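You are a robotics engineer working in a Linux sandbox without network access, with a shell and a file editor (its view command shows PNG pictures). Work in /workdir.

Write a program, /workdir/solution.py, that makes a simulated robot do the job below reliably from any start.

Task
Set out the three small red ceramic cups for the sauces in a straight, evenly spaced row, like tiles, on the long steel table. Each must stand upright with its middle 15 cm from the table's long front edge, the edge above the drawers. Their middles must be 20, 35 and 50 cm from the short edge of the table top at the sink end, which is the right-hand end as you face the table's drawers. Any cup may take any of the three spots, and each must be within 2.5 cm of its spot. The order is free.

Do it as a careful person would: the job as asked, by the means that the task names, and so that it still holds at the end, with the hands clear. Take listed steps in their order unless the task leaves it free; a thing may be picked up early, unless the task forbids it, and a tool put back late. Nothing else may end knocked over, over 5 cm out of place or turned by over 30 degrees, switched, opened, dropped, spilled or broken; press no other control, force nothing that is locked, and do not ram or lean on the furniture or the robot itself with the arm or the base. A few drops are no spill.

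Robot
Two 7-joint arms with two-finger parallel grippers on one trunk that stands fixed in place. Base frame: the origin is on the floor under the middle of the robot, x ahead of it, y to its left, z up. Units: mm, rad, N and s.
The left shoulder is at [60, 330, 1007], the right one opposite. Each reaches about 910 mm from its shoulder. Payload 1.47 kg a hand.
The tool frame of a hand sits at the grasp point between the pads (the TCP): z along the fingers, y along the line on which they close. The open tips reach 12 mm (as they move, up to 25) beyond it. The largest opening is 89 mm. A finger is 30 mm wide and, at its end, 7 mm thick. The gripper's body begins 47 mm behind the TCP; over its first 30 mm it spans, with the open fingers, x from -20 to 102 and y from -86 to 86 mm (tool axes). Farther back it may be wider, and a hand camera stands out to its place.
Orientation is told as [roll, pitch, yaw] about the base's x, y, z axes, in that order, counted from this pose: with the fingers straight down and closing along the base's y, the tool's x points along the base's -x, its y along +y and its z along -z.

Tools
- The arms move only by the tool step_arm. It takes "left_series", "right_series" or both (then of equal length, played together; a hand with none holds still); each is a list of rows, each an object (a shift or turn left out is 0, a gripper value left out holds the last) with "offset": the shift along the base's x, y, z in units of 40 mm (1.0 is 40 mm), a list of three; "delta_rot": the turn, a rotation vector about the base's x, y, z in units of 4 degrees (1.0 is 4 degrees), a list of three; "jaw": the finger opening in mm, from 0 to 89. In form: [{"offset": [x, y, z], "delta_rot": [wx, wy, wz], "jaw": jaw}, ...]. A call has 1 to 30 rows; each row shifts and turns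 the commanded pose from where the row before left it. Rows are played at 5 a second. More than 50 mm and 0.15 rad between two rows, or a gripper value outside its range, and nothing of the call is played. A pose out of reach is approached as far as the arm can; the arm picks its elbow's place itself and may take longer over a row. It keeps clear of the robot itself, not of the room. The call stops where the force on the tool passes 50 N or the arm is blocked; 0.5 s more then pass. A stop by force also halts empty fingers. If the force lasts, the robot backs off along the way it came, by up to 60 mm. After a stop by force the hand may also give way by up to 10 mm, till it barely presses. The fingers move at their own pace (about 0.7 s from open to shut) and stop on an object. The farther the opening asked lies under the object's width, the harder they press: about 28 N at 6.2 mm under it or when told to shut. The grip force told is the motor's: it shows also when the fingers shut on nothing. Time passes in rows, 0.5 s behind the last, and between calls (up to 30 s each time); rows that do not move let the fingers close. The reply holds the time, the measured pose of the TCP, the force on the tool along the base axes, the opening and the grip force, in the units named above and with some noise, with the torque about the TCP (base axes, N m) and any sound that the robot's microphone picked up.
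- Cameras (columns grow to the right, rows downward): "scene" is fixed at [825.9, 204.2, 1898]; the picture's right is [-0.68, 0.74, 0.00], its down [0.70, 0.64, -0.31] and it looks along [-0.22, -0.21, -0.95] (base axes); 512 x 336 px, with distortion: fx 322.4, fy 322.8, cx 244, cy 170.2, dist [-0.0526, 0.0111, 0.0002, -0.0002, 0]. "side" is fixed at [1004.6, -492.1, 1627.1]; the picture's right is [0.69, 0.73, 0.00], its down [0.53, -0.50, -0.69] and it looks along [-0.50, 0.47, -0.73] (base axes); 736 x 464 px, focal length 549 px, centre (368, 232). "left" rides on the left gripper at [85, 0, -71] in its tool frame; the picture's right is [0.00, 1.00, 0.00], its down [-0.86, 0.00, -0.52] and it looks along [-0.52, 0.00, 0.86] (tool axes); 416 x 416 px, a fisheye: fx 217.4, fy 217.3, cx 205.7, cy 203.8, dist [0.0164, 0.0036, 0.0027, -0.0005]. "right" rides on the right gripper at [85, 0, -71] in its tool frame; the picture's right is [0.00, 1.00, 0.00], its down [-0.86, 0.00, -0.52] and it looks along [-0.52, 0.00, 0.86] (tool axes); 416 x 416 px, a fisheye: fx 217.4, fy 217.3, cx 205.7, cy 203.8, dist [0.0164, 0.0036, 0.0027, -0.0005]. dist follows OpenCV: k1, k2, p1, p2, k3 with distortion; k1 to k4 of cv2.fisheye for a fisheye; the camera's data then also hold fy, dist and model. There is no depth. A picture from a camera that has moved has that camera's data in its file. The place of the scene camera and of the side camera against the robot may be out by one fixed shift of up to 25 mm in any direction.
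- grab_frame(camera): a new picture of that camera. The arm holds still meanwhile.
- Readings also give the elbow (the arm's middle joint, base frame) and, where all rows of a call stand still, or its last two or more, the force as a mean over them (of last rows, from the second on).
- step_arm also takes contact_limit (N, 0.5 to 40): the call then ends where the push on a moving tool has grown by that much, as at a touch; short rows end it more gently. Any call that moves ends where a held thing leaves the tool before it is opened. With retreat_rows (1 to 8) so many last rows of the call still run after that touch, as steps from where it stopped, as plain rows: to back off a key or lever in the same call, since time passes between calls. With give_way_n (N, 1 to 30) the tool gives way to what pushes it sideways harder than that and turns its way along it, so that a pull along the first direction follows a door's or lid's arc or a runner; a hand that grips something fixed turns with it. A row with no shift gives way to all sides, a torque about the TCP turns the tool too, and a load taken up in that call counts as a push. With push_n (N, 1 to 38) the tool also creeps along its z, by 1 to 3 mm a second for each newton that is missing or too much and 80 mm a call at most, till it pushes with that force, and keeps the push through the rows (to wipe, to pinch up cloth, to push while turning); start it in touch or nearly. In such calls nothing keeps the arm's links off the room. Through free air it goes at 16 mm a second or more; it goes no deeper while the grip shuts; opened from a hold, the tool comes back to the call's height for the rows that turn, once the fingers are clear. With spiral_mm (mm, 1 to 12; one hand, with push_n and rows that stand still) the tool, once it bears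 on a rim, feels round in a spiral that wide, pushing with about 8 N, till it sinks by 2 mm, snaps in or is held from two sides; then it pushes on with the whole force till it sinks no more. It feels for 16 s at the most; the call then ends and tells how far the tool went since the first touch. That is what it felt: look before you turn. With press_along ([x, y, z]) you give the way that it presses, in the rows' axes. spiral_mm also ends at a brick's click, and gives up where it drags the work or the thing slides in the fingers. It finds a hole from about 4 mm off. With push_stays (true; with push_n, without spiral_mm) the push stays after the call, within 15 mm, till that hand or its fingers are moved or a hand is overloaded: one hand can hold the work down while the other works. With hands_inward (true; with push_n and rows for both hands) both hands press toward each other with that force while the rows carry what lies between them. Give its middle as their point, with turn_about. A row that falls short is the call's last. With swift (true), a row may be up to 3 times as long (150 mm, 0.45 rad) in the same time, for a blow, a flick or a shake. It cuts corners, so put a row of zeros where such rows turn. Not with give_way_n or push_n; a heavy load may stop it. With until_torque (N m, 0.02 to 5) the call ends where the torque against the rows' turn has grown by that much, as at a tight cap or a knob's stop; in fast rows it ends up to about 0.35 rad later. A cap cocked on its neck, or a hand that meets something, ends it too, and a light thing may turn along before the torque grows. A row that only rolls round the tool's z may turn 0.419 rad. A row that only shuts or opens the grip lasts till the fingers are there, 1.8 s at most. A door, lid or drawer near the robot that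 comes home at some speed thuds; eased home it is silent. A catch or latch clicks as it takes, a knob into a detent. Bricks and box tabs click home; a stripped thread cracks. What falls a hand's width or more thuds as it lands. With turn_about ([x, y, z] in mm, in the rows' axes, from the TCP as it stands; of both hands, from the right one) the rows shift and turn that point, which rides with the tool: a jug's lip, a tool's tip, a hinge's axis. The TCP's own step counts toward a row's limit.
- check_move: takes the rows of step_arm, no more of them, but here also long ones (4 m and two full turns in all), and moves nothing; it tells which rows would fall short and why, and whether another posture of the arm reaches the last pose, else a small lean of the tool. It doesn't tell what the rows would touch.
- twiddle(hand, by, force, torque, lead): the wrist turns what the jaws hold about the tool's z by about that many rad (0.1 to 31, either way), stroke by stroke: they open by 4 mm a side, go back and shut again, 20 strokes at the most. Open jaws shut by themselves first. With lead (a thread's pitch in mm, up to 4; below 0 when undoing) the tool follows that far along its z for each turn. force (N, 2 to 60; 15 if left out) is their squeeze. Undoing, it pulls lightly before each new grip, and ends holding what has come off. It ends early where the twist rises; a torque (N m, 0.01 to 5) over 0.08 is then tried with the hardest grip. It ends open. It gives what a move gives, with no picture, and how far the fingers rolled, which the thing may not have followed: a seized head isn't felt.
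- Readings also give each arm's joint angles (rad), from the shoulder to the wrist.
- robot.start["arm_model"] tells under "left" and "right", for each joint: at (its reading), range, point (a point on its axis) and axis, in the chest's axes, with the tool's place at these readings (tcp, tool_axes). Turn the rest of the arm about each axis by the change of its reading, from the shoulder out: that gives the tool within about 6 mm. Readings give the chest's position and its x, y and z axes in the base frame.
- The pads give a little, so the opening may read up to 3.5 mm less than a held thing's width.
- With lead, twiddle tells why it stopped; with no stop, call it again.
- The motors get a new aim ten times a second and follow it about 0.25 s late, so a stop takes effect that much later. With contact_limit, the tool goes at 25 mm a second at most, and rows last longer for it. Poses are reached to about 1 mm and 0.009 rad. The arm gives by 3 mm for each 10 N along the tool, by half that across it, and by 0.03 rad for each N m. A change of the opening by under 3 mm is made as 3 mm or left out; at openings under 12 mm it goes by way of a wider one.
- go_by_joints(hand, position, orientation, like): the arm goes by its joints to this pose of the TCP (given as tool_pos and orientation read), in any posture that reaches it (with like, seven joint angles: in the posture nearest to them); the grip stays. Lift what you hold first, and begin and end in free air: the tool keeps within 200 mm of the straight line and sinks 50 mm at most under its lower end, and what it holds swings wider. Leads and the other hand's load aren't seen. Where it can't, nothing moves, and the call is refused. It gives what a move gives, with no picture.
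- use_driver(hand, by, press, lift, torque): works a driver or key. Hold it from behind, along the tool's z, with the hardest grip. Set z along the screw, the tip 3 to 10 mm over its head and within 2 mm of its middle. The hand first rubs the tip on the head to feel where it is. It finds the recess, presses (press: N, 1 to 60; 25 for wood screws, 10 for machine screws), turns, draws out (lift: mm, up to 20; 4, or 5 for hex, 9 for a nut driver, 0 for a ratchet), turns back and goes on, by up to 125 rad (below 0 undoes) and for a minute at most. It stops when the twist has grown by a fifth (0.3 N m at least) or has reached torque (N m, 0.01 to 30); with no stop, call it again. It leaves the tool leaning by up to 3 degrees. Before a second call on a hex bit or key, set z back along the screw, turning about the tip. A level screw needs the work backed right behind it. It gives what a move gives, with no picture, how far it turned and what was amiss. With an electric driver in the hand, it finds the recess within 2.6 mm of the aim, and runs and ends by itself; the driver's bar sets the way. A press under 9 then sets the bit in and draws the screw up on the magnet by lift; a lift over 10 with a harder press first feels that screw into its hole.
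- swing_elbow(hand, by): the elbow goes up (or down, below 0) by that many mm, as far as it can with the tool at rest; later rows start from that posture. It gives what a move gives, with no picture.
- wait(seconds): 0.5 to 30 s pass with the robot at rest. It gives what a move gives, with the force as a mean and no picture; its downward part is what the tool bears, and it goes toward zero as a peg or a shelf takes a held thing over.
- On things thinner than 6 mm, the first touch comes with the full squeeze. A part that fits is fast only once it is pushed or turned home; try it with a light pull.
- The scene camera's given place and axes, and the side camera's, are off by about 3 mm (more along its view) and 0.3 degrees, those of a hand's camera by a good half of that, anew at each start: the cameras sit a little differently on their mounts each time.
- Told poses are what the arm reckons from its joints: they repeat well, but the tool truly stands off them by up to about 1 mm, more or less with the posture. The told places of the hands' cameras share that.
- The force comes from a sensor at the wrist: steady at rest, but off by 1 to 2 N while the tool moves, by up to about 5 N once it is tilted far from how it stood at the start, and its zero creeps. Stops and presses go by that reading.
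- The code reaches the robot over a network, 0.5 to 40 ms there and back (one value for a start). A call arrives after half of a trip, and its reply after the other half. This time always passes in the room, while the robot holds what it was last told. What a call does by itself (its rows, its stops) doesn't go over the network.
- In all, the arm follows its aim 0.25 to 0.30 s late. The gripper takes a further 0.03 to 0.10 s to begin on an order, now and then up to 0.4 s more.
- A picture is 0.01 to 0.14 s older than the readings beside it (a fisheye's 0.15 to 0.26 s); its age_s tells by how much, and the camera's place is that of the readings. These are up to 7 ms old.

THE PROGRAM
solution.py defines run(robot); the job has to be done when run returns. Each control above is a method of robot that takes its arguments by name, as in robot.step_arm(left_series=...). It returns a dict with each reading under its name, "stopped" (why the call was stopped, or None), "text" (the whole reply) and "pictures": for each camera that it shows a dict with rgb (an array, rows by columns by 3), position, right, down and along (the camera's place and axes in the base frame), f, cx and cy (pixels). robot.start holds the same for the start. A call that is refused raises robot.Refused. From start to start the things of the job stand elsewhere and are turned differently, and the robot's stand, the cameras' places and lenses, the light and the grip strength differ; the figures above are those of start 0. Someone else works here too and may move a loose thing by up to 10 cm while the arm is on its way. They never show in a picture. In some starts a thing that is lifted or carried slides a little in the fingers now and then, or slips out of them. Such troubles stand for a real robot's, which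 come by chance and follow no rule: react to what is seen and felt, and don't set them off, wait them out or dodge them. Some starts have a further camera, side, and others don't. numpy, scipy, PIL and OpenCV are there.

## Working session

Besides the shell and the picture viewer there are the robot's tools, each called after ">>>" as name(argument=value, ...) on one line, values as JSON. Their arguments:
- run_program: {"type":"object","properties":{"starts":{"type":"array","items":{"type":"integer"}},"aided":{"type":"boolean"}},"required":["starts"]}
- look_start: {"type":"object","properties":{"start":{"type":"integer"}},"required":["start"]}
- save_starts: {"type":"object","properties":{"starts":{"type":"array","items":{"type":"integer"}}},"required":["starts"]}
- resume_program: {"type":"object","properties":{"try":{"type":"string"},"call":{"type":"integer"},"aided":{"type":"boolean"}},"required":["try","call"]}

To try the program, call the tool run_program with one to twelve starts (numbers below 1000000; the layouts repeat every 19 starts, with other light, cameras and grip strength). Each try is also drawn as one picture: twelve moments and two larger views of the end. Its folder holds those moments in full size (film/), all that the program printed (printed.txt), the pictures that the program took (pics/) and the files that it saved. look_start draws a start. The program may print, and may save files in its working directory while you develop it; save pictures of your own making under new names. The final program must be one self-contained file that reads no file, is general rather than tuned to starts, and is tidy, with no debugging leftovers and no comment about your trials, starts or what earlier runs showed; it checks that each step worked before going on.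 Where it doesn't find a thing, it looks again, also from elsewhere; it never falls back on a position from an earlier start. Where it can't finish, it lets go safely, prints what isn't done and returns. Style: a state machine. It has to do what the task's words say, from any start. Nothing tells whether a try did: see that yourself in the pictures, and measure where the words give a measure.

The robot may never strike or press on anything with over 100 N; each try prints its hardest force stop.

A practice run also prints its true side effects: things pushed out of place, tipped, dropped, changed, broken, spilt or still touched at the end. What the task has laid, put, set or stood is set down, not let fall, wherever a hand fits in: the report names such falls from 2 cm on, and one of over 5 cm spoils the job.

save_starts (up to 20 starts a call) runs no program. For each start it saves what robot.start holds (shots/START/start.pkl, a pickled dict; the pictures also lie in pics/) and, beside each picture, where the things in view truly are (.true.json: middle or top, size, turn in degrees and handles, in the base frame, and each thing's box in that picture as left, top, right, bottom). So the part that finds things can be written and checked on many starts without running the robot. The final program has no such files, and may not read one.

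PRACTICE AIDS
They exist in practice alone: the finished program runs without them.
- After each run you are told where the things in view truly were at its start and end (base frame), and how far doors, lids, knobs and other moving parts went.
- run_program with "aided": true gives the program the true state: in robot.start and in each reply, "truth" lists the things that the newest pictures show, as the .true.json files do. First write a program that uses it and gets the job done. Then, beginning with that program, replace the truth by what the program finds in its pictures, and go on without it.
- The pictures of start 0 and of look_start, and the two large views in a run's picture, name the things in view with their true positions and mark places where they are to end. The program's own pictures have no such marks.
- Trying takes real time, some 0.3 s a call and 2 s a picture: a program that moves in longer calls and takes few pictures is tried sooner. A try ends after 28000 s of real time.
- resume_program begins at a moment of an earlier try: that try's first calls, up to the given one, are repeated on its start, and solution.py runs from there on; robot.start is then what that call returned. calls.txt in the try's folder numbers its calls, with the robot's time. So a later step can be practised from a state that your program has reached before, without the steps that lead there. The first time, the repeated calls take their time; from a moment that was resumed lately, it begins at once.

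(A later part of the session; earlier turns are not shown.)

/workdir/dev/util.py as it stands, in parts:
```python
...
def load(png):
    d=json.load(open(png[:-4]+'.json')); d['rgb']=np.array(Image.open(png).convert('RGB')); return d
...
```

View /tmp/m.png

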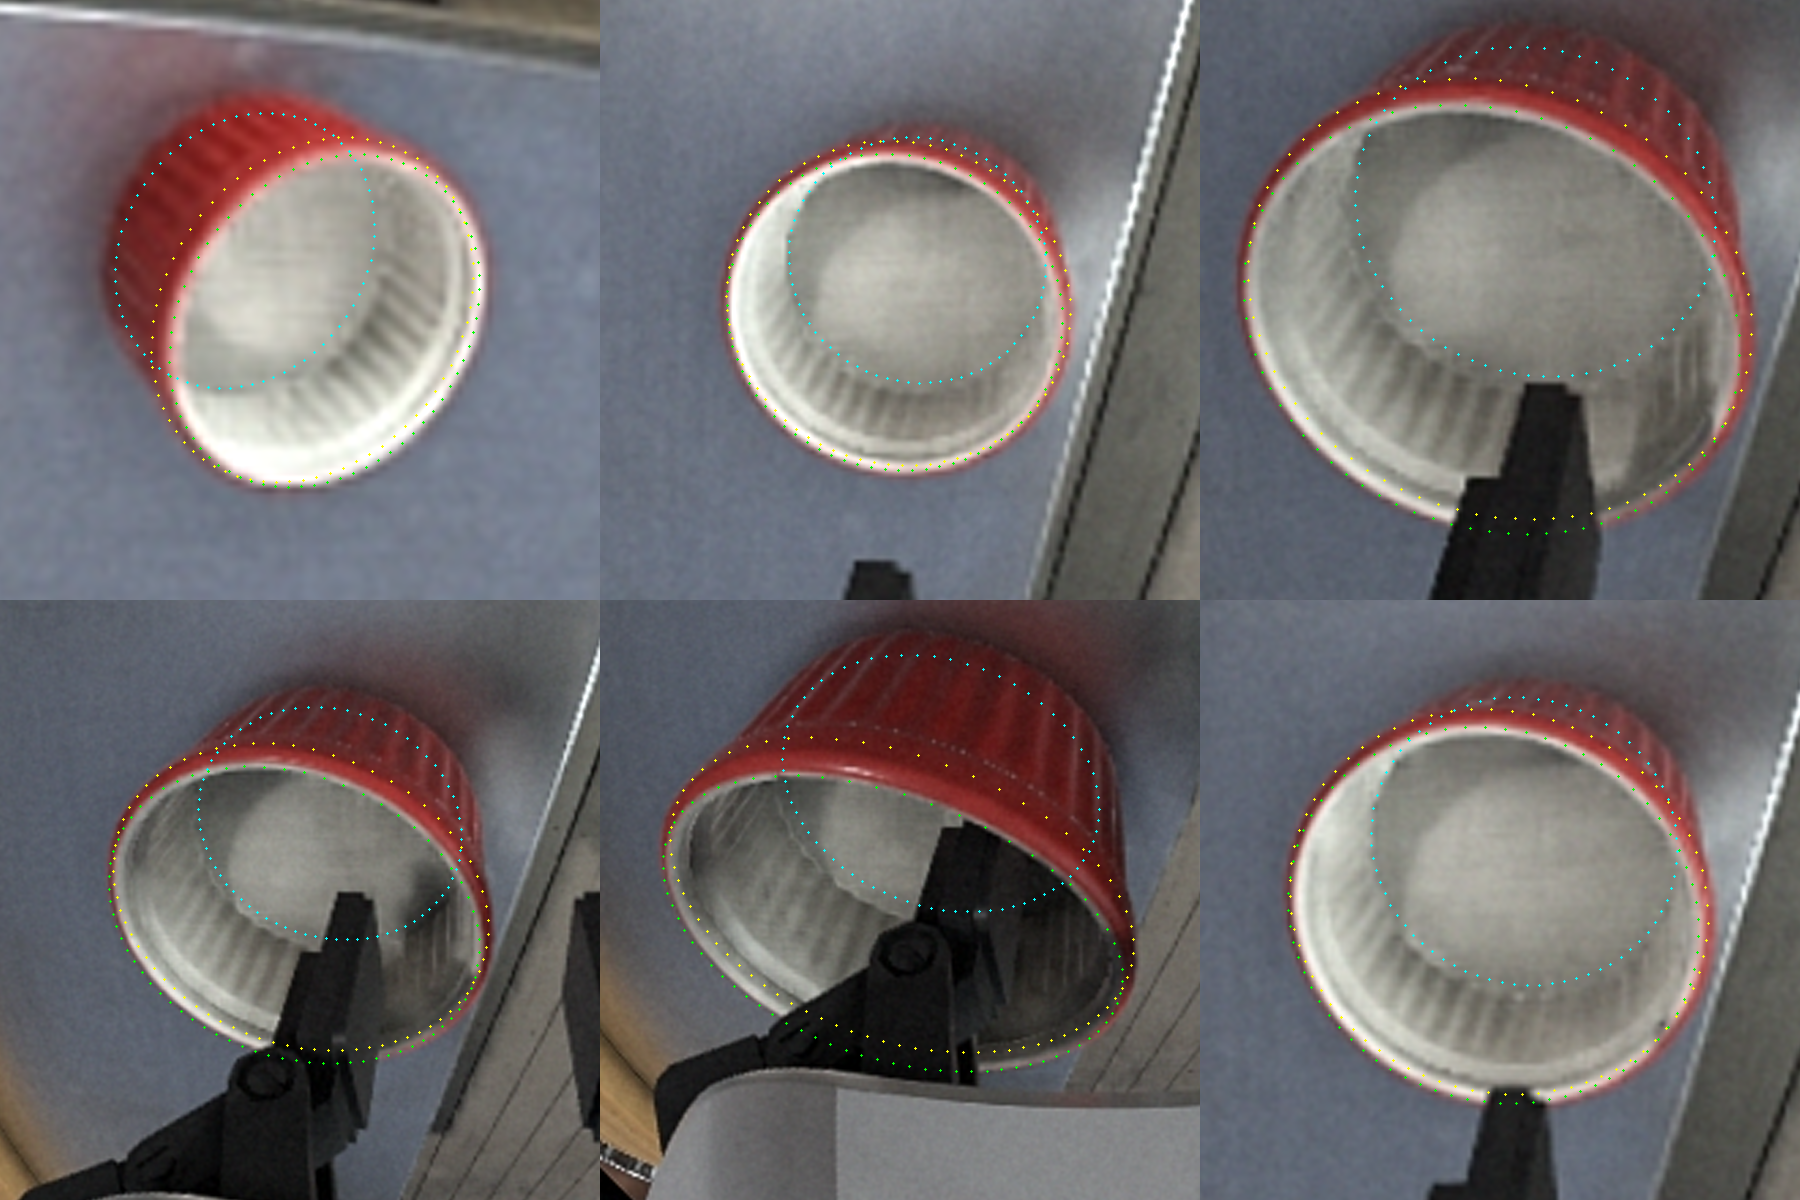

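```bash
cd /workdir; cat > solution.py <<'E'
import numpy as np, pickle
from scipy.spatial.transform import Rotation as Rot
SIDE={'left':1,'right':-1}
def run(robot):
    st=dict(robot.start); log=[]
    def pose(h):
        o=np.array(st[h+'_orientation'],float); c=SIDE[h]*np.pi/2
        o[2]=(o[2]-c+np.pi)%(2*np.pi)-np.pi+c
        return np.r_[st[h+'_tool_pos'],o]
    def rows(a,b,n):
        P=np.linspace(a,b,n+1); R=Rot.from_euler('xyz',P[:,3:])
        w=np.degrees((R[1:]*R[:-1].inv()).as_rotvec())/4
        return [dict(offset=list(d/40),delta_rot=list(x)) for d,x in zip(np.diff(P[:,:3],axis=0),w)]
    def go(jaw=None,**t):
        n=int(max(max(np.linalg.norm(np.array(b[:3])-pose(h)[:3])/35,np.linalg.norm(np.array(b[3:])-pose(h)[3:])/.12) for h,b in t.items()))+1
        S={h+'_series':rows(pose(h),np.array(b,float),n) for h,b in t.items()}
        if jaw is not None:
            for s in S.values(): s[0]['jaw']=jaw
        r=robot.step_arm(**S); st.update(r)
        for h,b in t.items():
            e=pose(h)-b
            if np.abs(e[:3]).max()>3 or np.abs(e[3:]).max()>.03 or r['stopped']: print('MISS',h,np.round(b,2),np.round(e,2),r['stopped'],r[h+'_joint angles'])
    def pic(c,tag):
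        r=robot.grab_frame(camera=c); log.append((tag,c,r['pictures'][c],r['truth']))
    T=robot.start['truth']
    cups=[np.array(t['centre'][:2]) for t in T if t['name']=='ramekin']
    top=[t['top'] for t in T if 'top' in t][0]; front=top[0]-135; end=top[1]-450
    for c in ('left','right'): log.append(('start',c,robot.start['pictures'][c],T))
    for tag,L,R in [('A',[580,280,1150,0,0,.15],[580,-280,1150,0,0,-.15]),('B',[530,100,1180,0,0,0],[560,-470,1130,0,0,-.5]),('C',[560,470,1130,0,0,.5],[530,-100,1180,0,0,0])]:
        go(left=L,right=R); pic('left',tag); pic('right',tag)
    go(left=[400,450,1150,0,0,.6],right=[front+60,end+70,1100,0,0,-np.pi/2]); pic('right','K1')
    go(right=[front+120,end+150,1060,0,0,-np.pi/2-.5]); pic('right','K2')
    go(right=[400,-450,1150,0,0,-.6])
    for c in sorted(cups,key=lambda c:c[1])[1:]:
        d=c-[60,330]; b=np.arctan2(d[1],d[0]); u=d/np.linalg.norm(d); g=c-41*u
        go(left=[*(g-20*u),1010,-.08,0,b+np.pi/2],jaw=36); pic('left','H1')
        go(left=[*g,950,-.08,0,b+np.pi/2]); pic('left','H2')
        go(left=[*g,900,-.08,0,b+np.pi/2]); pic('left','H3')
        go(left=[*g,950,-.08,0,b+np.pi/2])
        go(left=[*(g-20*u),1010,-.08,0,b+np.pi/2])
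    pickle.dump(dict(log=log,front=front,end=end,cups=cups),open('log.pkl','wb'))
E
python3 - <<'E'
from scipy.spatial.transform import Rotation as Rot
import numpy as np
D=np.diag([-1,1,-1])
print(np.round(Rot.from_euler('xyz',[-.08,0,np.pi/2]).as_matrix()@D,3))
print(np.round(Rot.from_euler('xyz',[0,.4,np.pi]).as_matrix()@D,3))
E
```

```text
[[-0.    -0.997  0.08 ]
 [-1.     0.    -0.   ]
 [ 0.    -0.08  -0.997]]
[[ 0.921 -0.     0.389]
 [-0.    -1.    -0.   ]
 [ 0.389  0.    -0.921]]
```

>>> run_program(starts=[100,101,102,103], aided=true)

```text
start 100: the program ran to its end; ended at 30 s after 30 calls; force stops 0; side effects: none; picture: runs/003_start100/film.png
truly, at the start (base frame, mm): ramekin middle [635.0, -3.0, 883.0], turned 104.0 degrees; front of the carving table top [585.0, -50.0, 860.0], turned 0.0 degrees; ramekin middle [540.0, 225.0, 883.0], turned 161.0 degrees; ramekin middle [498.0, 360.0, 883.0], turned -46.0 degrees
truly, at the end (base frame, mm): ramekin middle [635.0, -3.0, 883.0], turned 104.0 degrees; front of the carving table top [585.0, -50.0, 860.0], turned 0.0 degrees; ramekin middle [540.0, 225.0, 883.0], turned 161.0 degrees; ramekin middle [498.0, 360.0, 883.0], turned -46.0 degrees; meat claw middle [782.0, 134.0, 871.0], turned 8.0 degrees
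truly, parts that move: kitchen scale tare button slides from 0 (shut) to 2 (open) mm: -0 at the start, -0 to -0 on the way, -0 at the end; right table drawer slides from 0 (shut) to 380 (open) mm: 0 at the start, 0 to 0 on the way, 0 at the end; middle table drawer slides from 0 (shut) to 380 (open) mm: 0 at the start, 0 to 0 on the way, 0 at the end

start 101: the program ran to its end; ended at 34 s after 30 calls; force stops 0; side effects: none; picture: runs/003_start101/film.png
truly, at the start (base frame, mm): ramekin middle [564.0, 239.0, 883.0], turned -28.0 degrees; front of the carving table top [635.0, -50.0, 860.0], turned 0.0 degrees; ramekin middle [690.0, 250.0, 883.0], turned 0.0 degrees; ramekin middle [540.0, 372.0, 883.0], turned 177.0 degrees
truly, at the end (base frame, mm): ramekin middle [564.0, 239.0, 883.0], turned -28.0 degrees; front of the carving table top [635.0, -50.0, 860.0], turned 0.0 degrees; ramekin middle [690.0, 250.0, 883.0], turned 0.0 degrees; ramekin middle [540.0, 372.0, 883.0], turned 177.0 degrees; meat claw middle [832.0, 134.0, 871.0], turned 8.0 degrees
truly, parts that move: kitchen scale tare button slides from 0 (shut) to 2 (open) mm: -0 at the start, -0 to -0 on the way, -0 at the end; right table drawer slides from 0 (shut) to 380 (open) mm: 0 at the start, 0 to 0 on the way, 0 at the end; middle table drawer slides from 0 (shut) to 380 (open) mm: 0 at the start, 0 to 0 on the way, 0 at the end

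start 102: the program ran to its end; ended at 31 s after 30 calls; force stops 0; side effects: none; picture: runs/003_start102/film.png
truly, at the start (base frame, mm): ramekin middle [540.0, 51.0, 883.0], turned 4.0 degrees; front of the carving table top [635.0, -50.0, 860.0], turned 0.0 degrees; ramekin middle [669.0, 238.0, 883.0], turned 38.0 degrees; ramekin middle [676.0, 440.0, 883.0], turned 118.0 degrees
truly, at the end (base frame, mm): ramekin middle [540.0, 51.0, 883.0], turned 4.0 degrees; front of the carving table top [635.0, -50.0, 860.0], turned 0.0 degrees; ramekin middle [669.0, 238.0, 883.0], turned 38.0 degrees; ramekin middle [676.0, 440.0, 883.0], turned 118.0 degrees; middle table drawer middle [711.0, 650.0, 719.0], slid to 0.0 (shut 0.0, open 380.0); meat claw middle [832.0, 134.0, 871.0], turned 8.0 degrees; piece of pork middle [902.0, 714.0, 937.0], turned 100.0 degrees; big foil pan middle [1040.0, 385.0, 900.0], turned 0.0 degrees; piece of pork middle [890.0, 773.0, 937.0], turned 100.0 degrees
truly, parts that move: kitchen scale tare button slides from 0 (shut) to 2 (open) mm: -0 at the start, -0 to -0 on the way, -0 at the end; right table drawer slides from 0 (shut) to 380 (open) mm: 0 at the start, 0 to 0 on the way, 0 at the end; middle table drawer slides from 0 (shut) to 380 (open) mm: 0 at the start, 0 to 0 on the way, 0 at the end

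start 103: the program ran to its end; ended at 28 s after 30 calls; force stops 0; side effects: none; picture: runs/003_start103/film.png
truly, at the start (base frame, mm): ramekin middle [617.0, -92.0, 883.0], turned -123.0 degrees; front of the carving table top [635.0, -50.0, 860.0], turned 0.0 degrees; ramekin middle [693.0, 177.0, 883.0], turned -172.0 degrees; ramekin middle [619.0, 363.0, 883.0], turned -101.0 degrees
truly, at the end (base frame, mm): ramekin middle [617.0, -92.0, 883.0], turned -123.0 degrees; front of the carving table top [635.0, -50.0, 860.0], turned 0.0 degrees; ramekin middle [693.0, 177.0, 883.0], turned -172.0 degrees; ramekin middle [619.0, 363.0, 883.0], turned -101.0 degrees; meat claw middle [832.0, 134.0, 871.0], turned 8.0 degrees; middle table drawer middle [711.0, 650.0, 719.0], slid to 0.0 (shut 0.0, open 380.0)
truly, parts that move: kitchen scale tare button slides from 0 (shut) to 2 (open) mm: -0 at the start, -0 to -0 on the way, -0 at the end; right table drawer slides from 0 (shut) to 380 (open) mm: 0 at the start, 0 to 0 on the way, 0 at the end; middle table drawer slides from 0 (shut) to 380 (open) mm: 0 at the start, 0 to 0 on the way, 0 at the end
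```

>>> run_program(starts=[104,105,106,107,108,109,110,111,112,113,114,115], aided=true)

```text
start 104: the program ran to its end; ended at 32 s after 30 calls; force stops 0; side effects: none; picture: runs/004_start104/film.png
truly, at the start (base frame, mm): ramekin middle [703.0, -16.0, 883.0], turned -59.0 degrees; front of the carving table top [685.0, -100.0, 860.0], turned 0.0 degrees; ramekin middle [686.0, 209.0, 883.0], turned 40.0 degrees; ramekin middle [711.0, 502.0, 883.0], turned 175.0 degrees
truly, at the end (base frame, mm): ramekin middle [703.0, -16.0, 883.0], turned -59.0 degrees; front of the carving table top [685.0, -100.0, 860.0], turned 0.0 degrees; ramekin middle [686.0, 209.0, 883.0], turned 40.0 degrees; ramekin middle [711.0, 502.0, 883.0], turned 175.0 degrees; middle table drawer middle [761.0, 600.0, 719.0], slid to 0.0 (shut 0.0, open 380.0); piece of pork middle [952.0, 664.0, 937.0], turned 100.0 degrees; piece of pork middle [940.0, 723.0, 937.0], turned 100.0 degrees; piece of pork middle [1005.0, 672.0, 951.0], turned 100.0 degrees; piece of pork middle [930.0, 778.0, 936.0], turned 100.0 degrees; crown of the rested pork middle [995.0, 732.0, 951.0], turned 100.0 degrees; rested pork butt on the board middle [990.0, 760.0, 903.0], turned 100.0 degrees
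truly, parts that move: kitchen scale tare button slides from 0 (shut) to 2 (open) mm: -0 at the start, -0 to -0 on the way, -0 at the end; right table drawer slides from 0 (shut) to 380 (open) mm: 0 at the start, 0 to 0 on the way, 0 at the end; middle table drawer slides from 0 (shut) to 380 (open) mm: 0 at the start, 0 to 0 on the way, 0 at the end

start 105: the program ran to its end; ended at 34 s after 30 calls; force stops 0; side effects: none; picture: runs/004_start105/film.png
truly, at the start (base frame, mm): ramekin middle [583.0, -44.0, 883.0], turned 143.0 degrees; front of the carving table top [635.0, -50.0, 860.0], turned 0.0 degrees; ramekin middle [657.0, 188.0, 883.0], turned -1.0 degrees; ramekin middle [550.0, 446.0, 883.0], turned -112.0 degrees
truly, at the end (base frame, mm): ramekin middle [583.0, -44.0, 883.0], turned 143.0 degrees; front of the carving table top [635.0, -50.0, 860.0], turned 0.0 degrees; ramekin middle [657.0, 188.0, 883.0], turned -1.0 degrees; ramekin middle [550.0, 446.0, 883.0], turned -112.0 degrees; middle table drawer middle [711.0, 650.0, 719.0], slid to 0.0 (shut 0.0, open 380.0)
truly, parts that move: kitchen scale tare button slides from 0 (shut) to 2 (open) mm: -0 at the start, -0 to -0 on the way, -0 at the end; right table drawer slides from 0 (shut) to 380 (open) mm: 0 at the start, 0 to 0 on the way, 0 at the end; middle table drawer slides from 0 (shut) to 380 (open) mm: 0 at the start, 0 to 0 on the way, 0 at the end

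start 106: the program ran to its end; ended at 31 s after 30 calls; force stops 0; side effects: none; picture: runs/004_start106/film.png
truly, at the start (base frame, mm): ramekin middle [552.0, 65.0, 883.0], turned -126.0 degrees; front of the carving table top [585.0, -50.0, 860.0], turned 0.0 degrees; ramekin middle [639.0, 221.0, 883.0], turned 88.0 degrees; ramekin middle [588.0, 465.0, 883.0], turned -121.0 degrees
truly, at the end (base frame, mm): ramekin middle [552.0, 65.0, 883.0], turned -126.0 degrees; front of the carving table top [585.0, -50.0, 860.0], turned 0.0 degrees; ramekin middle [639.0, 221.0, 883.0], turned 88.0 degrees; ramekin middle [588.0, 465.0, 883.0], turned -121.0 degrees; meat claw middle [782.0, 134.0, 871.0], turned 8.0 degrees; piece of pork middle [852.0, 714.0, 937.0], turned 100.0 degrees
truly, parts that move: kitchen scale tare button slides from 0 (shut) to 2 (open) mm: -0 at the start, -0 to -0 on the way, -0 at the end; right table drawer slides from 0 (shut) to 380 (open) mm: 0 at the start, 0 to 0 on the way, 0 at the end

start 107: the program ran to its end; ended at 32 s after 30 calls; force stops 0; side effects: none; picture: runs/004_start107/film.png
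truly, at the start (base frame, mm): ramekin middle [613.0, -129.0, 883.0], turned 163.0 degrees; front of the carving table top [685.0, -100.0, 860.0], turned 0.0 degrees; ramekin middle [740.0, 200.0, 883.0], turned 0.0 degrees; ramekin middle [596.0, 286.0, 883.0], turned -47.0 degrees
truly, at the end (base frame, mm): ramekin middle [613.0, -129.0, 883.0], turned 163.0 degrees; front of the carving table top [685.0, -100.0, 860.0], turned 0.0 degrees; ramekin middle [740.0, 200.0, 883.0], turned 0.0 degrees; ramekin middle [596.0, 286.0, 883.0], turned -47.0 degrees; meat claw middle [882.0, 84.0, 871.0], turned 8.0 degrees
truly, parts that move: kitchen scale tare button slides from 0 (shut) to 2 (open) mm: -0 at the start, -0 to -0 on the way, -0 at the end; right table drawer slides from 0 (shut) to 380 (open) mm: 0 at the start, 0 to 0 on the way, 0 at the end; middle table drawer slides from 0 (shut) to 380 (open) mm: 0 at the start, 0 to 0 on the way, 0 at the end

start 108: the program ran to its end; ended at 34 s after 30 calls; force stops 0; side effects: none; picture: runs/004_start108/film.png
truly, at the start (base frame, mm): ramekin middle [655.0, -100.0, 883.0], turned -34.0 degrees; front of the carving table top [635.0, -100.0, 860.0], turned 0.0 degrees; ramekin middle [655.0, 102.0, 883.0], turned -63.0 degrees; ramekin middle [629.0, 469.0, 883.0], turned -127.0 degrees
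truly, at the end (base frame, mm): ramekin middle [655.0, -100.0, 883.0], turned -34.0 degrees; front of the carving table top [635.0, -100.0, 860.0], turned 0.0 degrees; ramekin middle [655.0, 102.0, 883.0], turned -63.0 degrees; ramekin middle [629.0, 469.0, 883.0], turned -127.0 degrees; middle table drawer middle [711.0, 600.0, 719.0], slid to 0.0 (shut 0.0, open 380.0); piece of pork middle [902.0, 664.0, 937.0], turned 100.0 degrees; piece of pork middle [890.0, 723.0, 937.0], turned 100.0 degrees; piece of pork middle [955.0, 672.0, 951.0], turned 100.0 degrees
truly, parts that move: kitchen scale tare button slides from 0 (shut) to 2 (open) mm: -0 at the start, -0 to -0 on the way, -0 at the end; right table drawer slides from 0 (shut) to 380 (open) mm: 0 at the start, 0 to 0 on the way, 0 at the end; middle table drawer slides from 0 (shut) to 380 (open) mm: 0 at the start, 0 to 0 on the way, 0 at the end

start 109: the program ran to its end; ended at 31 s after 30 calls; force stops 0; side effects: none; picture: runs/004_start109/film.png
truly, at the start (base frame, mm): ramekin middle [570.0, -60.0, 883.0], turned -25.0 degrees; front of the carving table top [635.0, -100.0, 860.0], turned 0.0 degrees; ramekin middle [693.0, 109.0, 883.0], turned 101.0 degrees; ramekin middle [675.0, 350.0, 883.0], turned 96.0 degrees
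truly, at the end (base frame, mm): ramekin middle [570.0, -60.0, 883.0], turned -25.0 degrees; front of the carving table top [635.0, -100.0, 860.0], turned 0.0 degrees; ramekin middle [693.0, 109.0, 883.0], turned 101.0 degrees; ramekin middle [675.0, 350.0, 883.0], turned 96.0 degrees; meat claw middle [832.0, 84.0, 871.0], turned 8.0 degrees; middle table drawer middle [711.0, 600.0, 719.0], slid to 0.0 (shut 0.0, open 380.0); big foil pan middle [1040.0, 335.0, 900.0], turned 0.0 degrees; piece of pork middle [902.0, 664.0, 937.0], turned 100.0 degrees
truly, parts that move: kitchen scale tare button slides from 0 (shut) to 2 (open) mm: -0 at the start, -0 to -0 on the way, -0 at the end; right table drawer slides from 0 (shut) to 380 (open) mm: 0 at the start, 0 to 0 on the way, 0 at the end; middle table drawer slides from 0 (shut) to 380 (open) mm: 0 at the start, 0 to 0 on the way, 0 at the end

start 110: the program ran to its end; ended at 31 s after 30 calls; force stops 0; side effects: none; picture: runs/004_start110/film.png
truly, at the start (base frame, mm): ramekin middle [601.0, 169.0, 883.0], turned -40.0 degrees; front of the carving table top [685.0, -50.0, 860.0], turned 0.0 degrees; ramekin middle [740.0, 250.0, 883.0], turned 0.0 degrees; ramekin middle [687.0, 381.0, 883.0], turned 7.0 degrees
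truly, at the end (base frame, mm): ramekin middle [601.0, 169.0, 883.0], turned -40.0 degrees; front of the carving table top [685.0, -50.0, 860.0], turned 0.0 degrees; ramekin middle [740.0, 250.0, 883.0], turned 0.0 degrees; ramekin middle [687.0, 381.0, 883.0], turned 7.0 degrees; meat claw middle [882.0, 134.0, 871.0], turned 8.0 degrees; middle table drawer middle [761.0, 650.0, 719.0], slid to 0.0 (shut 0.0, open 380.0)
truly, parts that move: kitchen scale tare button slides from 0 (shut) to 2 (open) mm: -0 at the start, -0 to -0 on the way, -0 at the end; right table drawer slides from 0 (shut) to 380 (open) mm: 0 at the start, 0 to 0 on the way, 0 at the end; middle table drawer slides from 0 (shut) to 380 (open) mm: 0 at the start, 0 to 0 on the way, 0 at the end

start 111: the program ran to its end; ended at 28 s after 30 calls; force stops 0; side effects: none; picture: runs/004_start111/film.png
truly, at the start (base frame, mm): ramekin middle [625.0, 7.0, 883.0], turned -106.0 degrees; front of the carving table top [685.0, 0.0, 860.0], turned 0.0 degrees; ramekin middle [732.0, 272.0, 883.0], turned 90.0 degrees; ramekin middle [687.0, 448.0, 883.0], turned 82.0 degrees
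truly, at the end (base frame, mm): ramekin middle [625.0, 7.0, 883.0], turned -106.0 degrees; front of the carving table top [685.0, 0.0, 860.0], turned 0.0 degrees; ramekin middle [732.0, 272.0, 883.0], turned 90.0 degrees; ramekin middle [687.0, 448.0, 883.0], turned 82.0 degrees; meat claw middle [882.0, 184.0, 871.0], turned 8.0 degrees
truly, parts that move: kitchen scale tare button slides from 0 (shut) to 2 (open) mm: -0 at the start, -0 to -0 on the way, -0 at the end; right table drawer slides from 0 (shut) to 380 (open) mm: 0 at the start, 0 to 0 on the way, 0 at the end

start 112: the program ran to its end; ended at 27 s after 30 calls; force stops 0; side effects: none; picture: runs/004_start112/film.png
truly, at the start (base frame, mm): ramekin middle [614.0, 41.0, 883.0], turned -53.0 degrees; front of the carving table top [685.0, -50.0, 860.0], turned 0.0 degrees; ramekin middle [666.0, 249.0, 883.0], turned -66.0 degrees; ramekin middle [647.0, 388.0, 883.0], turned 82.0 degrees
truly, at the end (base frame, mm): ramekin middle [614.0, 41.0, 883.0], turned -53.0 degrees; front of the carving table top [685.0, -50.0, 860.0], turned 0.0 degrees; ramekin middle [705.0, 163.0, 883.0], turned -65.0 degrees; ramekin middle [647.0, 388.0, 883.0], turned 82.0 degrees; meat claw middle [882.0, 134.0, 871.0], turned 8.0 degrees; middle table drawer middle [761.0, 650.0, 719.0], slid to 0.0 (shut 0.0, open 380.0)
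truly, parts that move: kitchen scale tare button slides from 0 (shut) to 2 (open) mm: -0 at the start, -0 to -0 on the way, -0 at the end; right table drawer slides from 0 (shut) to 380 (open) mm: 0 at the start, 0 to 0 on the way, 0 at the end; middle table drawer slides from 0 (shut) to 380 (open) mm: 0 at the start, 0 to 0 on the way, 0 at the end

start 113: the program ran to its end; ended at 25 s after 30 calls; force stops 0; side effects: none; picture: runs/004_start113/film.png
truly, at the start (base frame, mm): ramekin middle [585.0, 146.0, 883.0], turned 92.0 degrees; front of the carving table top [585.0, -50.0, 860.0], turned 0.0 degrees; ramekin middle [640.0, 250.0, 883.0], turned 0.0 degrees; ramekin middle [522.0, 264.0, 883.0], turned 95.0 degrees; kitchen scale tare button middle [764.0, -125.0, 879.0], slid to -0.0 (shut 0.0, open 2.0)
truly, at the end (base frame, mm): ramekin middle [585.0, 146.0, 883.0], turned 92.0 degrees; front of the carving table top [585.0, -50.0, 860.0], turned 0.0 degrees; ramekin middle [640.0, 250.0, 883.0], turned 0.0 degrees; ramekin middle [522.0, 264.0, 883.0], turned 95.0 degrees; meat claw middle [782.0, 134.0, 871.0], turned 8.0 degrees
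truly, parts that move: kitchen scale tare button slides from 0 (shut) to 2 (open) mm: -0 at the start, -0 to -0 on the way, -0 at the end
MISS left [ 5.7957e+02  2.5833e+02  1.0100e+03 -8.0000e-02  0.0000e+00  1.4300e+00] [-8.957e+01  9.587e+01  6.950e+01  4.000e-02  0.000e+00 -4.100e-01] None [-2.519, -1.677, 0.504, 1.772, 1.508, 2.639, 3.063]
MISS left [ 5.9938e+02  2.5560e+02  9.5000e+02 -8.0000e-02  0.0000e+00  1.4300e+00] [-1.0958e+02  9.8600e+01  1.3000e+02  4.0000e-02  0.0000e+00 -4.2000e-01] None [-2.517, -1.676, 0.504, 1.772, 1.508, 2.639, 3.061]
MISS left [ 5.9938e+02  2.5560e+02  9.0000e+02 -8.0000e-02  0.0000e+00  1.4300e+00] [-1.0978e+02  9.8300e+01  1.7770e+02  4.0000e-02  0.0000e+00 -4.1000e-01] None [-2.559, -1.705, 0.464, 1.778, 1.546, 2.683, 3.06]
MISS left [ 5.9938e+02  2.5560e+02  9.5000e+02 -8.0000e-02  0.0000e+00  1.4300e+00] [-1.0968e+02  9.8300e+01  1.2780e+02  4.0000e-02  0.0000e+00 -4.2000e-01] None [-2.557, -1.703, 0.466, 1.777, 1.546, 2.683, 3.06]
MISS left [ 5.7957e+02  2.5833e+02  1.0100e+03 -8.0000e-02  0.0000e+00  1.4300e+00] [-8.987e+01  9.557e+01  6.780e+01  4.000e-02  0.000e+00 -4.200e-01] None [-2.557, -1.703, 0.466, 1.778, 1.546, 2.683, 3.06]
MISS left [ 4.6161e+02  2.7263e+02  1.0100e+03 -8.0000e-02  0.0000e+00  1.4300e+00] [ 2.809e+01  7.987e+01  6.580e+01  5.000e-02 -0.000e+00 -4.100e-01] None [-2.553, -1.71, 0.464, 1.778, 1.543, 2.681, 3.06]
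MISS left [ 4.8141e+02  2.6980e+02  9.5000e+02 -8.0000e-02  0.0000e+00  1.4300e+00] [ 7.590e+00  8.220e+01  1.237e+02  5.000e-02  1.000e-02 -4.100e-01] None [-2.552, -1.712, 0.469, 1.778, 1.539, 2.684, 3.058]
MISS left [ 4.8141e+02  2.6980e+02  9.0000e+02 -8.0000e-02  0.0000e+00  1.4300e+00] [ 6.790e+00  8.140e+01  1.726e+02  5.000e-02  1.000e-02 -4.100e-01] None [-2.55, -1.717, 0.469, 1.784, 1.538, 2.686, 3.056]
MISS left [ 4.8141e+02  2.6980e+02  9.5000e+02 -8.0000e-02  0.0000e+00  1.4300e+00] [ 6.290e+00  8.050e+01  1.207e+02  6.000e-02  0.000e+00 -4.000e-01] None [-2.546, -1.724, 0.468, 1.787, 1.532, 2.684, 3.063]
MISS left [ 4.6161e+02  2.7263e+02  1.0100e+03 -8.0000e-02  0.0000e+00  1.4300e+00] [ 2.539e+01  7.677e+01  5.850e+01  6.000e-02  0.000e+00 -4.000e-01] None [-2.543, -1.731, 0.469, 1.794, 1.531, 2.684, 3.061]

start 114: the program ran to its end; ended at 32 s after 30 calls; force stops 0; side effects: none; picture: runs/004_start114/film.png
truly, at the start (base frame, mm): ramekin middle [680.0, 61.0, 883.0], turned 22.0 degrees; front of the carving table top [685.0, -100.0, 860.0], turned 0.0 degrees; ramekin middle [733.0, 199.0, 883.0], turned 16.0 degrees; ramekin middle [610.0, 463.0, 883.0], turned 173.0 degrees
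truly, at the end (base frame, mm): ramekin middle [680.0, 61.0, 883.0], turned 22.0 degrees; front of the carving table top [685.0, -100.0, 860.0], turned 0.0 degrees; ramekin middle [765.0, 152.0, 883.0], turned 16.0 degrees; ramekin middle [610.0, 463.0, 883.0], turned 173.0 degrees; middle table drawer middle [761.0, 600.0, 719.0], slid to 0.0 (shut 0.0, open 380.0)
truly, parts that move: kitchen scale tare button slides from 0 (shut) to 2 (open) mm: -0 at the start, -0 to -0 on the way, -0 at the end; right table drawer slides from 0 (shut) to 380 (open) mm: 0 at the start, 0 to 0 on the way, 0 at the end; middle table drawer slides from 0 (shut) to 380 (open) mm: 0 at the start, 0 to 0 on the way, 0 at the end

start 115: the program ran to its end; ended at 28 s after 30 calls; force stops 0; side effects: none; picture: runs/004_start115/film.png
truly, at the start (base frame, mm): ramekin middle [619.0, -57.0, 883.0], turned 135.0 degrees; front of the carving table top [585.0, -100.0, 860.0], turned 0.0 degrees; ramekin middle [647.0, 96.0, 883.0], turned -3.0 degrees; ramekin middle [568.0, 333.0, 883.0], turned -74.0 degrees; kitchen scale tare button middle [764.0, -175.0, 879.0], slid to -0.0 (shut 0.0, open 2.0)
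truly, at the end (base frame, mm): ramekin middle [619.0, -57.0, 883.0], turned 135.0 degrees; front of the carving table top [585.0, -100.0, 860.0], turned 0.0 degrees; ramekin middle [647.0, 96.0, 883.0], turned -3.0 degrees; ramekin middle [568.0, 333.0, 883.0], turned -74.0 degrees; meat claw middle [782.0, 84.0, 871.0], turned 8.0 degrees; middle table drawer middle [661.0, 600.0, 719.0], slid to 0.0 (shut 0.0, open 380.0)
truly, parts that move: kitchen scale tare button slides from 0 (shut) to 2 (open) mm: -0 at the start, -0 to -0 on the way, -0 at the end; middle table drawer slides from 0 (shut) to 380 (open) mm: 0 at the start, 0 to 0 on the way, 0 at the end; right table drawer slides from 0 (shut) to 380 (open) mm: 0 at the start, 0 to 0 on the way, 0 at the end
```

```bash
cd /workdir; cat runs/00[34]*/printed.txt | head; python3 - <<'E'
import pickle,glob,numpy as np
from PIL import Image
D=pickle.load(open(glob.glob('runs/*start101/log.pkl')[0],'rb'))
ims=[l[2]['rgb'] for l in D['log'][2:14]]
Image.fromarray(np.vstack([np.hstack(ims[i:i+4]) for i in (0,4,8)])).save('/tmp/m.png')
E
```

```text
MISS left [ 5.7957e+02  2.5833e+02  1.0100e+03 -8.0000e-02  0.0000e+00  1.4300e+00] [-8.957e+01  9.587e+01  6.950e+01  4.000e-02  0.000e+00 -4.100e-01] None [-2.519, -1.677, 0.504, 1.772, 1.508, 2.639, 3.063]
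MISS left [ 5.9938e+02  2.5560e+02  9.5000e+02 -8.0000e-02  0.0000e+00  1.4300e+00] [-1.0958e+02  9.8600e+01  1.3000e+02  4.0000e-02  0.0000e+00 -4.2000e-01] None [-2.517, -1.676, 0.504, 1.772, 1.508, 2.639, 3.061]
MISS left [ 5.9938e+02  2.5560e+02  9.0000e+02 -8.0000e-02  0.0000e+00  1.4300e+00] [-1.0978e+02  9.8300e+01  1.7770e+02  4.0000e-02  0.0000e+00 -4.1000e-01] None [-2.559, -1.705, 0.464, 1.778, 1.546, 2.683, 3.06]
MISS left [ 5.9938e+02  2.5560e+02  9.5000e+02 -8.0000e-02  0.0000e+00  1.4300e+00] [-1.0968e+02  9.8300e+01  1.2780e+02  4.0000e-02  0.0000e+00 -4.2000e-01] None [-2.557, -1.703, 0.466, 1.777, 1.546, 2.683, 3.06]
MISS left [ 5.7957e+02  2.5833e+02  1.0100e+03 -8.0000e-02  0.0000e+00  1.4300e+00] [-8.987e+01  9.557e+01  6.780e+01  4.000e-02  0.000e+00 -4.200e-01] None [-2.557, -1.703, 0.466, 1.778, 1.546, 2.683, 3.06]
MISS left [ 4.6161e+02  2.7263e+02  1.0100e+03 -8.0000e-02  0.0000e+00  1.4300e+00] [ 2.809e+01  7.987e+01  6.580e+01  5.000e-02 -0.000e+00 -4.100e-01] None [-2.553, -1.71, 0.464, 1.778, 1.543, 2.681, 3.06]
MISS left [ 4.8141e+02  2.6980e+02  9.5000e+02 -8.0000e-02  0.0000e+00  1.4300e+00] [ 7.590e+00  8.220e+01  1.237e+02  5.000e-02  1.000e-02 -4.100e-01] None [-2.552, -1.712, 0.469, 1.778, 1.539, 2.684, 3.058]
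MISS left [ 4.8141e+02  2.6980e+02  9.0000e+02 -8.0000e-02  0.0000e+00  1.4300e+00] [ 6.790e+00  8.140e+01  1.726e+02  5.000e-02  1.000e-02 -4.100e-01] None [-2.55, -1.717, 0.469, 1.784, 1.538, 2.686, 3.056]
MISS left [ 4.8141e+02  2.6980e+02  9.5000e+02 -8.0000e-02  0.0000e+00  1.4300e+00] [ 6.290e+00  8.050e+01  1.207e+02  6.000e-02  0.000e+00 -4.000e-01] None [-2.546, -1.724, 0.468, 1.787, 1.532, 2.684, 3.063]
MISS left [ 4.6161e+02  2.7263e+02  1.0100e+03 -8.0000e-02  0.0000e+00  1.4300e+00] [ 2.539e+01  7.677e+01  5.850e+01  6.000e-02  0.000e+00 -4.000e-01] None [-2.543, -1.731, 0.469, 1.794, 1.531, 2.684, 3.061]
```

View /tmp/m.png

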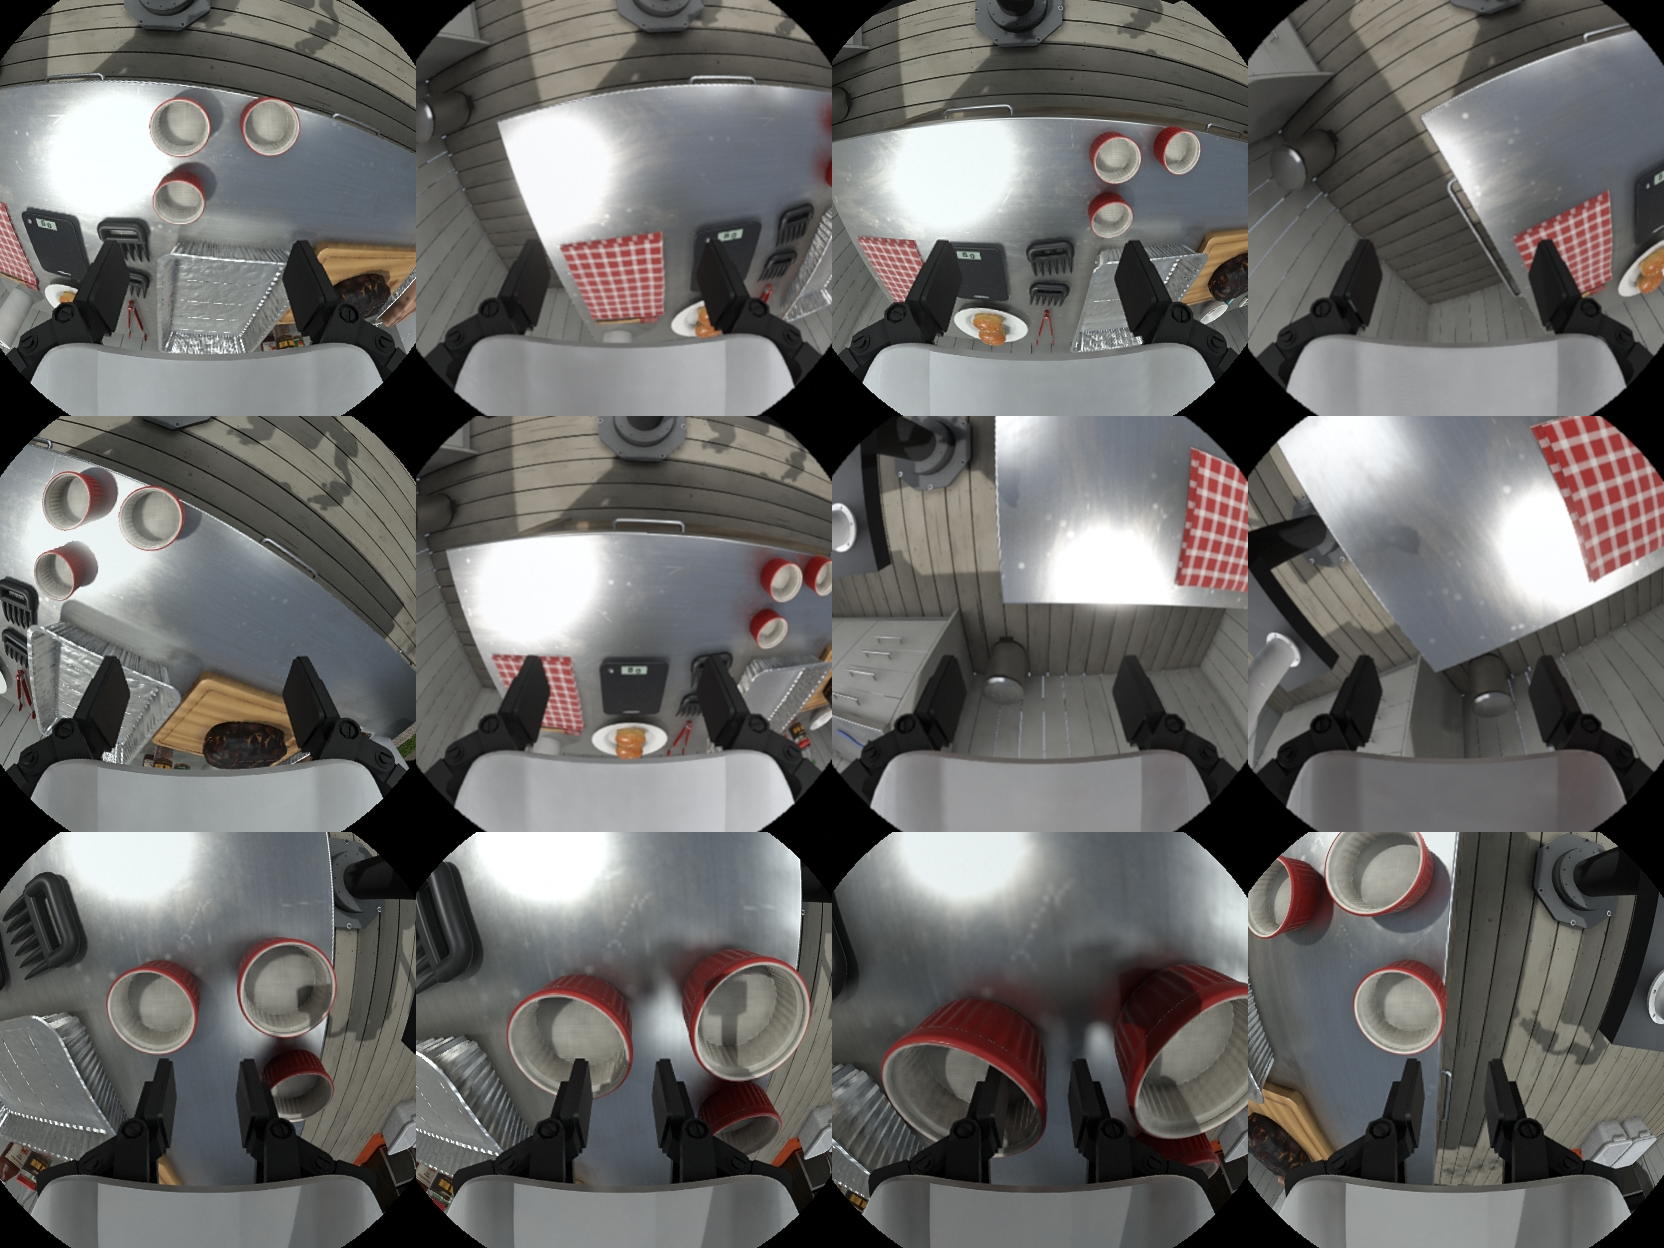

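>>> save_starts(starts=[113,37,56,27,46])

```text
shots/113: start.pkl, pics/000_scene.true.json, pics/000_right.true.json, pics/000_left.true.json, pics/000_side.true.json
shots/37: start.pkl, pics/000_scene.true.json, pics/000_right.true.json, pics/000_left.true.json, pics/000_side.true.json
shots/56: start.pkl, pics/000_scene.true.json, pics/000_right.true.json, pics/000_left.true.json, pics/000_side.true.json
shots/27: start.pkl, pics/000_scene.true.json, pics/000_right.true.json, pics/000_left.true.json, pics/000_side.true.json
shots/46: start.pkl, pics/000_scene.true.json, pics/000_right.true.json, pics/000_left.true.json, pics/000_side.true.json
```

```bash
cd /workdir; python3 - <<'E'
import pickle,glob,numpy as np
for i in list(range(19))+[113,37,56,27,46]:
    s=pickle.load(open(f'shots/{i}/start.pkl','rb'))
    print(i,s['left_joint angles'],s['right_joint angles'],s['left_orientation'][2],s['right_orientation'][2], s['pictures']['left']['rgb'].shape[0],s['pictures']['left']['f'],s['pictures']['left']['cx'],s['pictures']['left']['cy'],s['pictures']['left'].get('model'))
E
head -c 900 runs/004_start113/calls.txt; ls runs/004_start113/film
```

```text
0 [1.093, -0.417, -0.4, 1.864, -0.157, 1.663, -2.431] [1.0, -0.403, -0.333, 1.866, -0.131, 1.658, -2.463] 0.002 0.0 416 217.4 205.7 203.8 fisheye
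1 [1.094, -0.449, -0.405, 1.936, -0.171, 1.621, -2.424] [0.99, -0.428, -0.332, 1.939, -0.136, 1.611, -2.461] 0.0 0.0 416 217.4 205.7 203.8 fisheye
2 [1.045, -0.562, -0.377, 1.941, -0.199, 1.726, -2.454] [0.733, -0.239, 0.087, 1.672, 0.021, 1.709, -2.32] -0.002 0.0 416 217.4 205.7 203.8 fisheye
3 [1.459, -0.738, -0.796, 2.082, -0.503, 1.618, -2.356] [1.011, -0.368, -0.337, 1.822, -0.12, 1.669, -2.459] 0.0 0.0 416 217.4 205.7 203.8 fisheye
4 [0.862, -0.283, -0.199, 1.827, -0.056, 1.592, -2.473] [1.22, -0.45, -0.482, 1.84, -0.204, 1.703, -2.389] 0.0 0.0 416 217.4 205.7 203.8 fisheye
5 [1.323, -0.578, -0.576, 2.1, -0.304, 1.545, -2.307] [1.079, -0.466, -0.4, 1.983, -0.176, 1.593, -2.426] 0.0 0.0 416 217.4 205.7 203.8 fisheye
6 [1.178, -0.674, -0.463, 2.061, -0.284, 1.695, -2.372] [0.997, -0.447, -0.349, 2.11, -0.148, 1.456, -2.445] 0.0 0.0 416 217.4 205.7 203.8 fisheye
7 [1.492, -0.552, -0.789, 1.792, -0.387, 1.744, -2.429] [1.206, -0.49, -0.48, 1.946, -0.22, 1.637, -2.381] 0.0 -0.002 416 217.4 205.7 203.8 fisheye
8 [0.944, -0.49, -0.312, 1.963, -0.145, 1.646, -2.485] [-0.66, -0.262, -0.077, 1.958, -0.021, 1.445, 2.41] 0.002 0.0 416 217.4 205.7 203.8 fisheye
9 [0.726, -0.36, -0.311, 2.025, -0.108, 1.463, -2.695] [1.075, -0.459, -0.393, 1.93, -0.171, 1.639, -2.435] 0.002 0.002 416 217.4 205.7 203.8 fisheye
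10 [1.086, -0.36, -0.389, 1.738, -0.138, 1.738, -2.445] [1.009, -0.305, -0.328, 1.721, -0.098, 1.71, -2.459] 0.0 -0.002 416 217.4 205.7 203.8 fisheye
11 [0.949, -0.494, -0.314, 1.92, -0.148, 1.691, -2.491] [0.958, -0.274, -0.284, 1.691, -0.077, 1.714, -2.468] 0.0 0.0 416 217.4 205.7 203.8 fisheye
12 [0.703, -0.316, -0.091, 1.855, -0.028, 1.602, -2.525] [1.129, -0.613, -0.431, 1.99, -0.244, 1.716, -2.407] 0.0 0.0 416 217.4 205.7 203.8 fisheye
13 [1.086, -0.468, -0.398, 1.894, -0.176, 1.682, -2.435] [1.002, -0.393, -0.335, 1.829, -0.127, 1.684, -2.464] 0.0 0.0 416 217.4 205.7 203.8 fisheye
14 [0.792, -0.45, -0.201, 2.063, -0.087, 1.522, -2.525] [1.676, -0.637, -0.929, 1.775, -0.506, 1.758, -2.389] 0.0 0.0 416 217.4 205.7 203.8 fisheye
15 [1.077, -0.394, -0.389, 1.742, -0.147, 1.768, -2.456] [1.03, -0.445, -0.374, 2.098, -0.157, 1.463, -2.435] 0.0 -0.002 416 217.4 205.7 203.8 fisheye
16 [1.176, -0.654, -0.459, 2.032, -0.276, 1.707, -2.377] [0.934, -0.333, -0.269, 2.016, -0.087, 1.447, -2.452] 0.0 0.0 416 217.4 205.7 203.8 fisheye
17 [0.862, -0.452, -0.251, 2.079, -0.108, 1.503, -2.499] [0.801, -0.248, -0.145, 1.74, -0.037, 1.646, -2.482] 0.0 0.0 416 217.4 205.7 203.8 fisheye
18 [0.853, -0.492, -0.257, 1.854, -0.124, 1.765, -2.539] [0.857, -0.278, -0.19, 1.901, -0.051, 1.513, -2.464] 0.0 0.0 416 217.4 205.7 203.8 fisheye
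113 [-0.717, -0.251, -0.077, 1.885, -0.019, 1.508, 2.349] [0.948, -0.314, -0.274, 1.977, -0.084, 1.468, -2.447] -0.002 0.0 416 217.4 205.7 203.8 fisheye
37 [0.805, -0.431, -0.211, 1.852, -0.089, 1.71, -2.541] [1.018, -0.33, -0.335, 1.796, -0.106, 1.658, -2.45] 0.001 -0.002 416 217.4 205.7 203.8 fisheye
56 [-0.4, -0.283, -0.349, 1.983, -0.096, 1.426, 2.421] [0.846, -0.257, -0.18, 1.798, -0.045, 1.597, -2.468] 0.0 -0.004 416 217.4 205.7 203.8 fisheye
27 [0.984, -0.347, -0.312, 1.93, -0.105, 1.545, -2.447] [-0.74, -0.248, -0.009, 1.862, -0.002, 1.527, 2.393] 0.002 0.0 416 217.4 205.7 203.8 fisheye
46 [0.798, -0.398, -0.202, 1.768, -0.08, 1.763, -2.545] [1.196, -0.564, -0.48, 2.028, -0.25, 1.623, -2.374] 0.002 0.0 416 217.4 205.7 203.8 fisheye
1 3.3 s step_arm
2 3.3 s grab_frame
3 3.3 s grab_frame
4 5.1 s step_arm
5 5.1 s grab_frame
6 5.1 s grab_frame
7 7.8 s step_arm
8 7.9 s grab_frame
9 7.9 s grab_frame
10 11.2 s step_arm
11 11.2 s grab_frame
12 12.8 s step_arm
13 12.8 s grab_frame
14 16.0 s step_arm
15 17.7 s step_arm
16 17.8 s grab_frame
17 18.5 s step_arm
18 18.5 s grab_frame
19 19.3 s step_arm
20 19.3 s grab_frame
21 20.1 s step_arm
22 20.8 s step_arm
23 21.6 s step_arm
24 21.6 s grab_frame
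25 22.4 s step_arm
26 22.4 s grab_frame
27 23.1 s step_arm
28 23.1 s grab_frame
29 23.9 s step_arm
30 24.7 s step_arm
00_0s.png
01_0s.png
02_5s.png
03_5s.png
04_11s.png
05_11s.png
06_18s.png
07_18s.png
08_23s.png
09_23s.png
10_25s.png
11_25s.png
```

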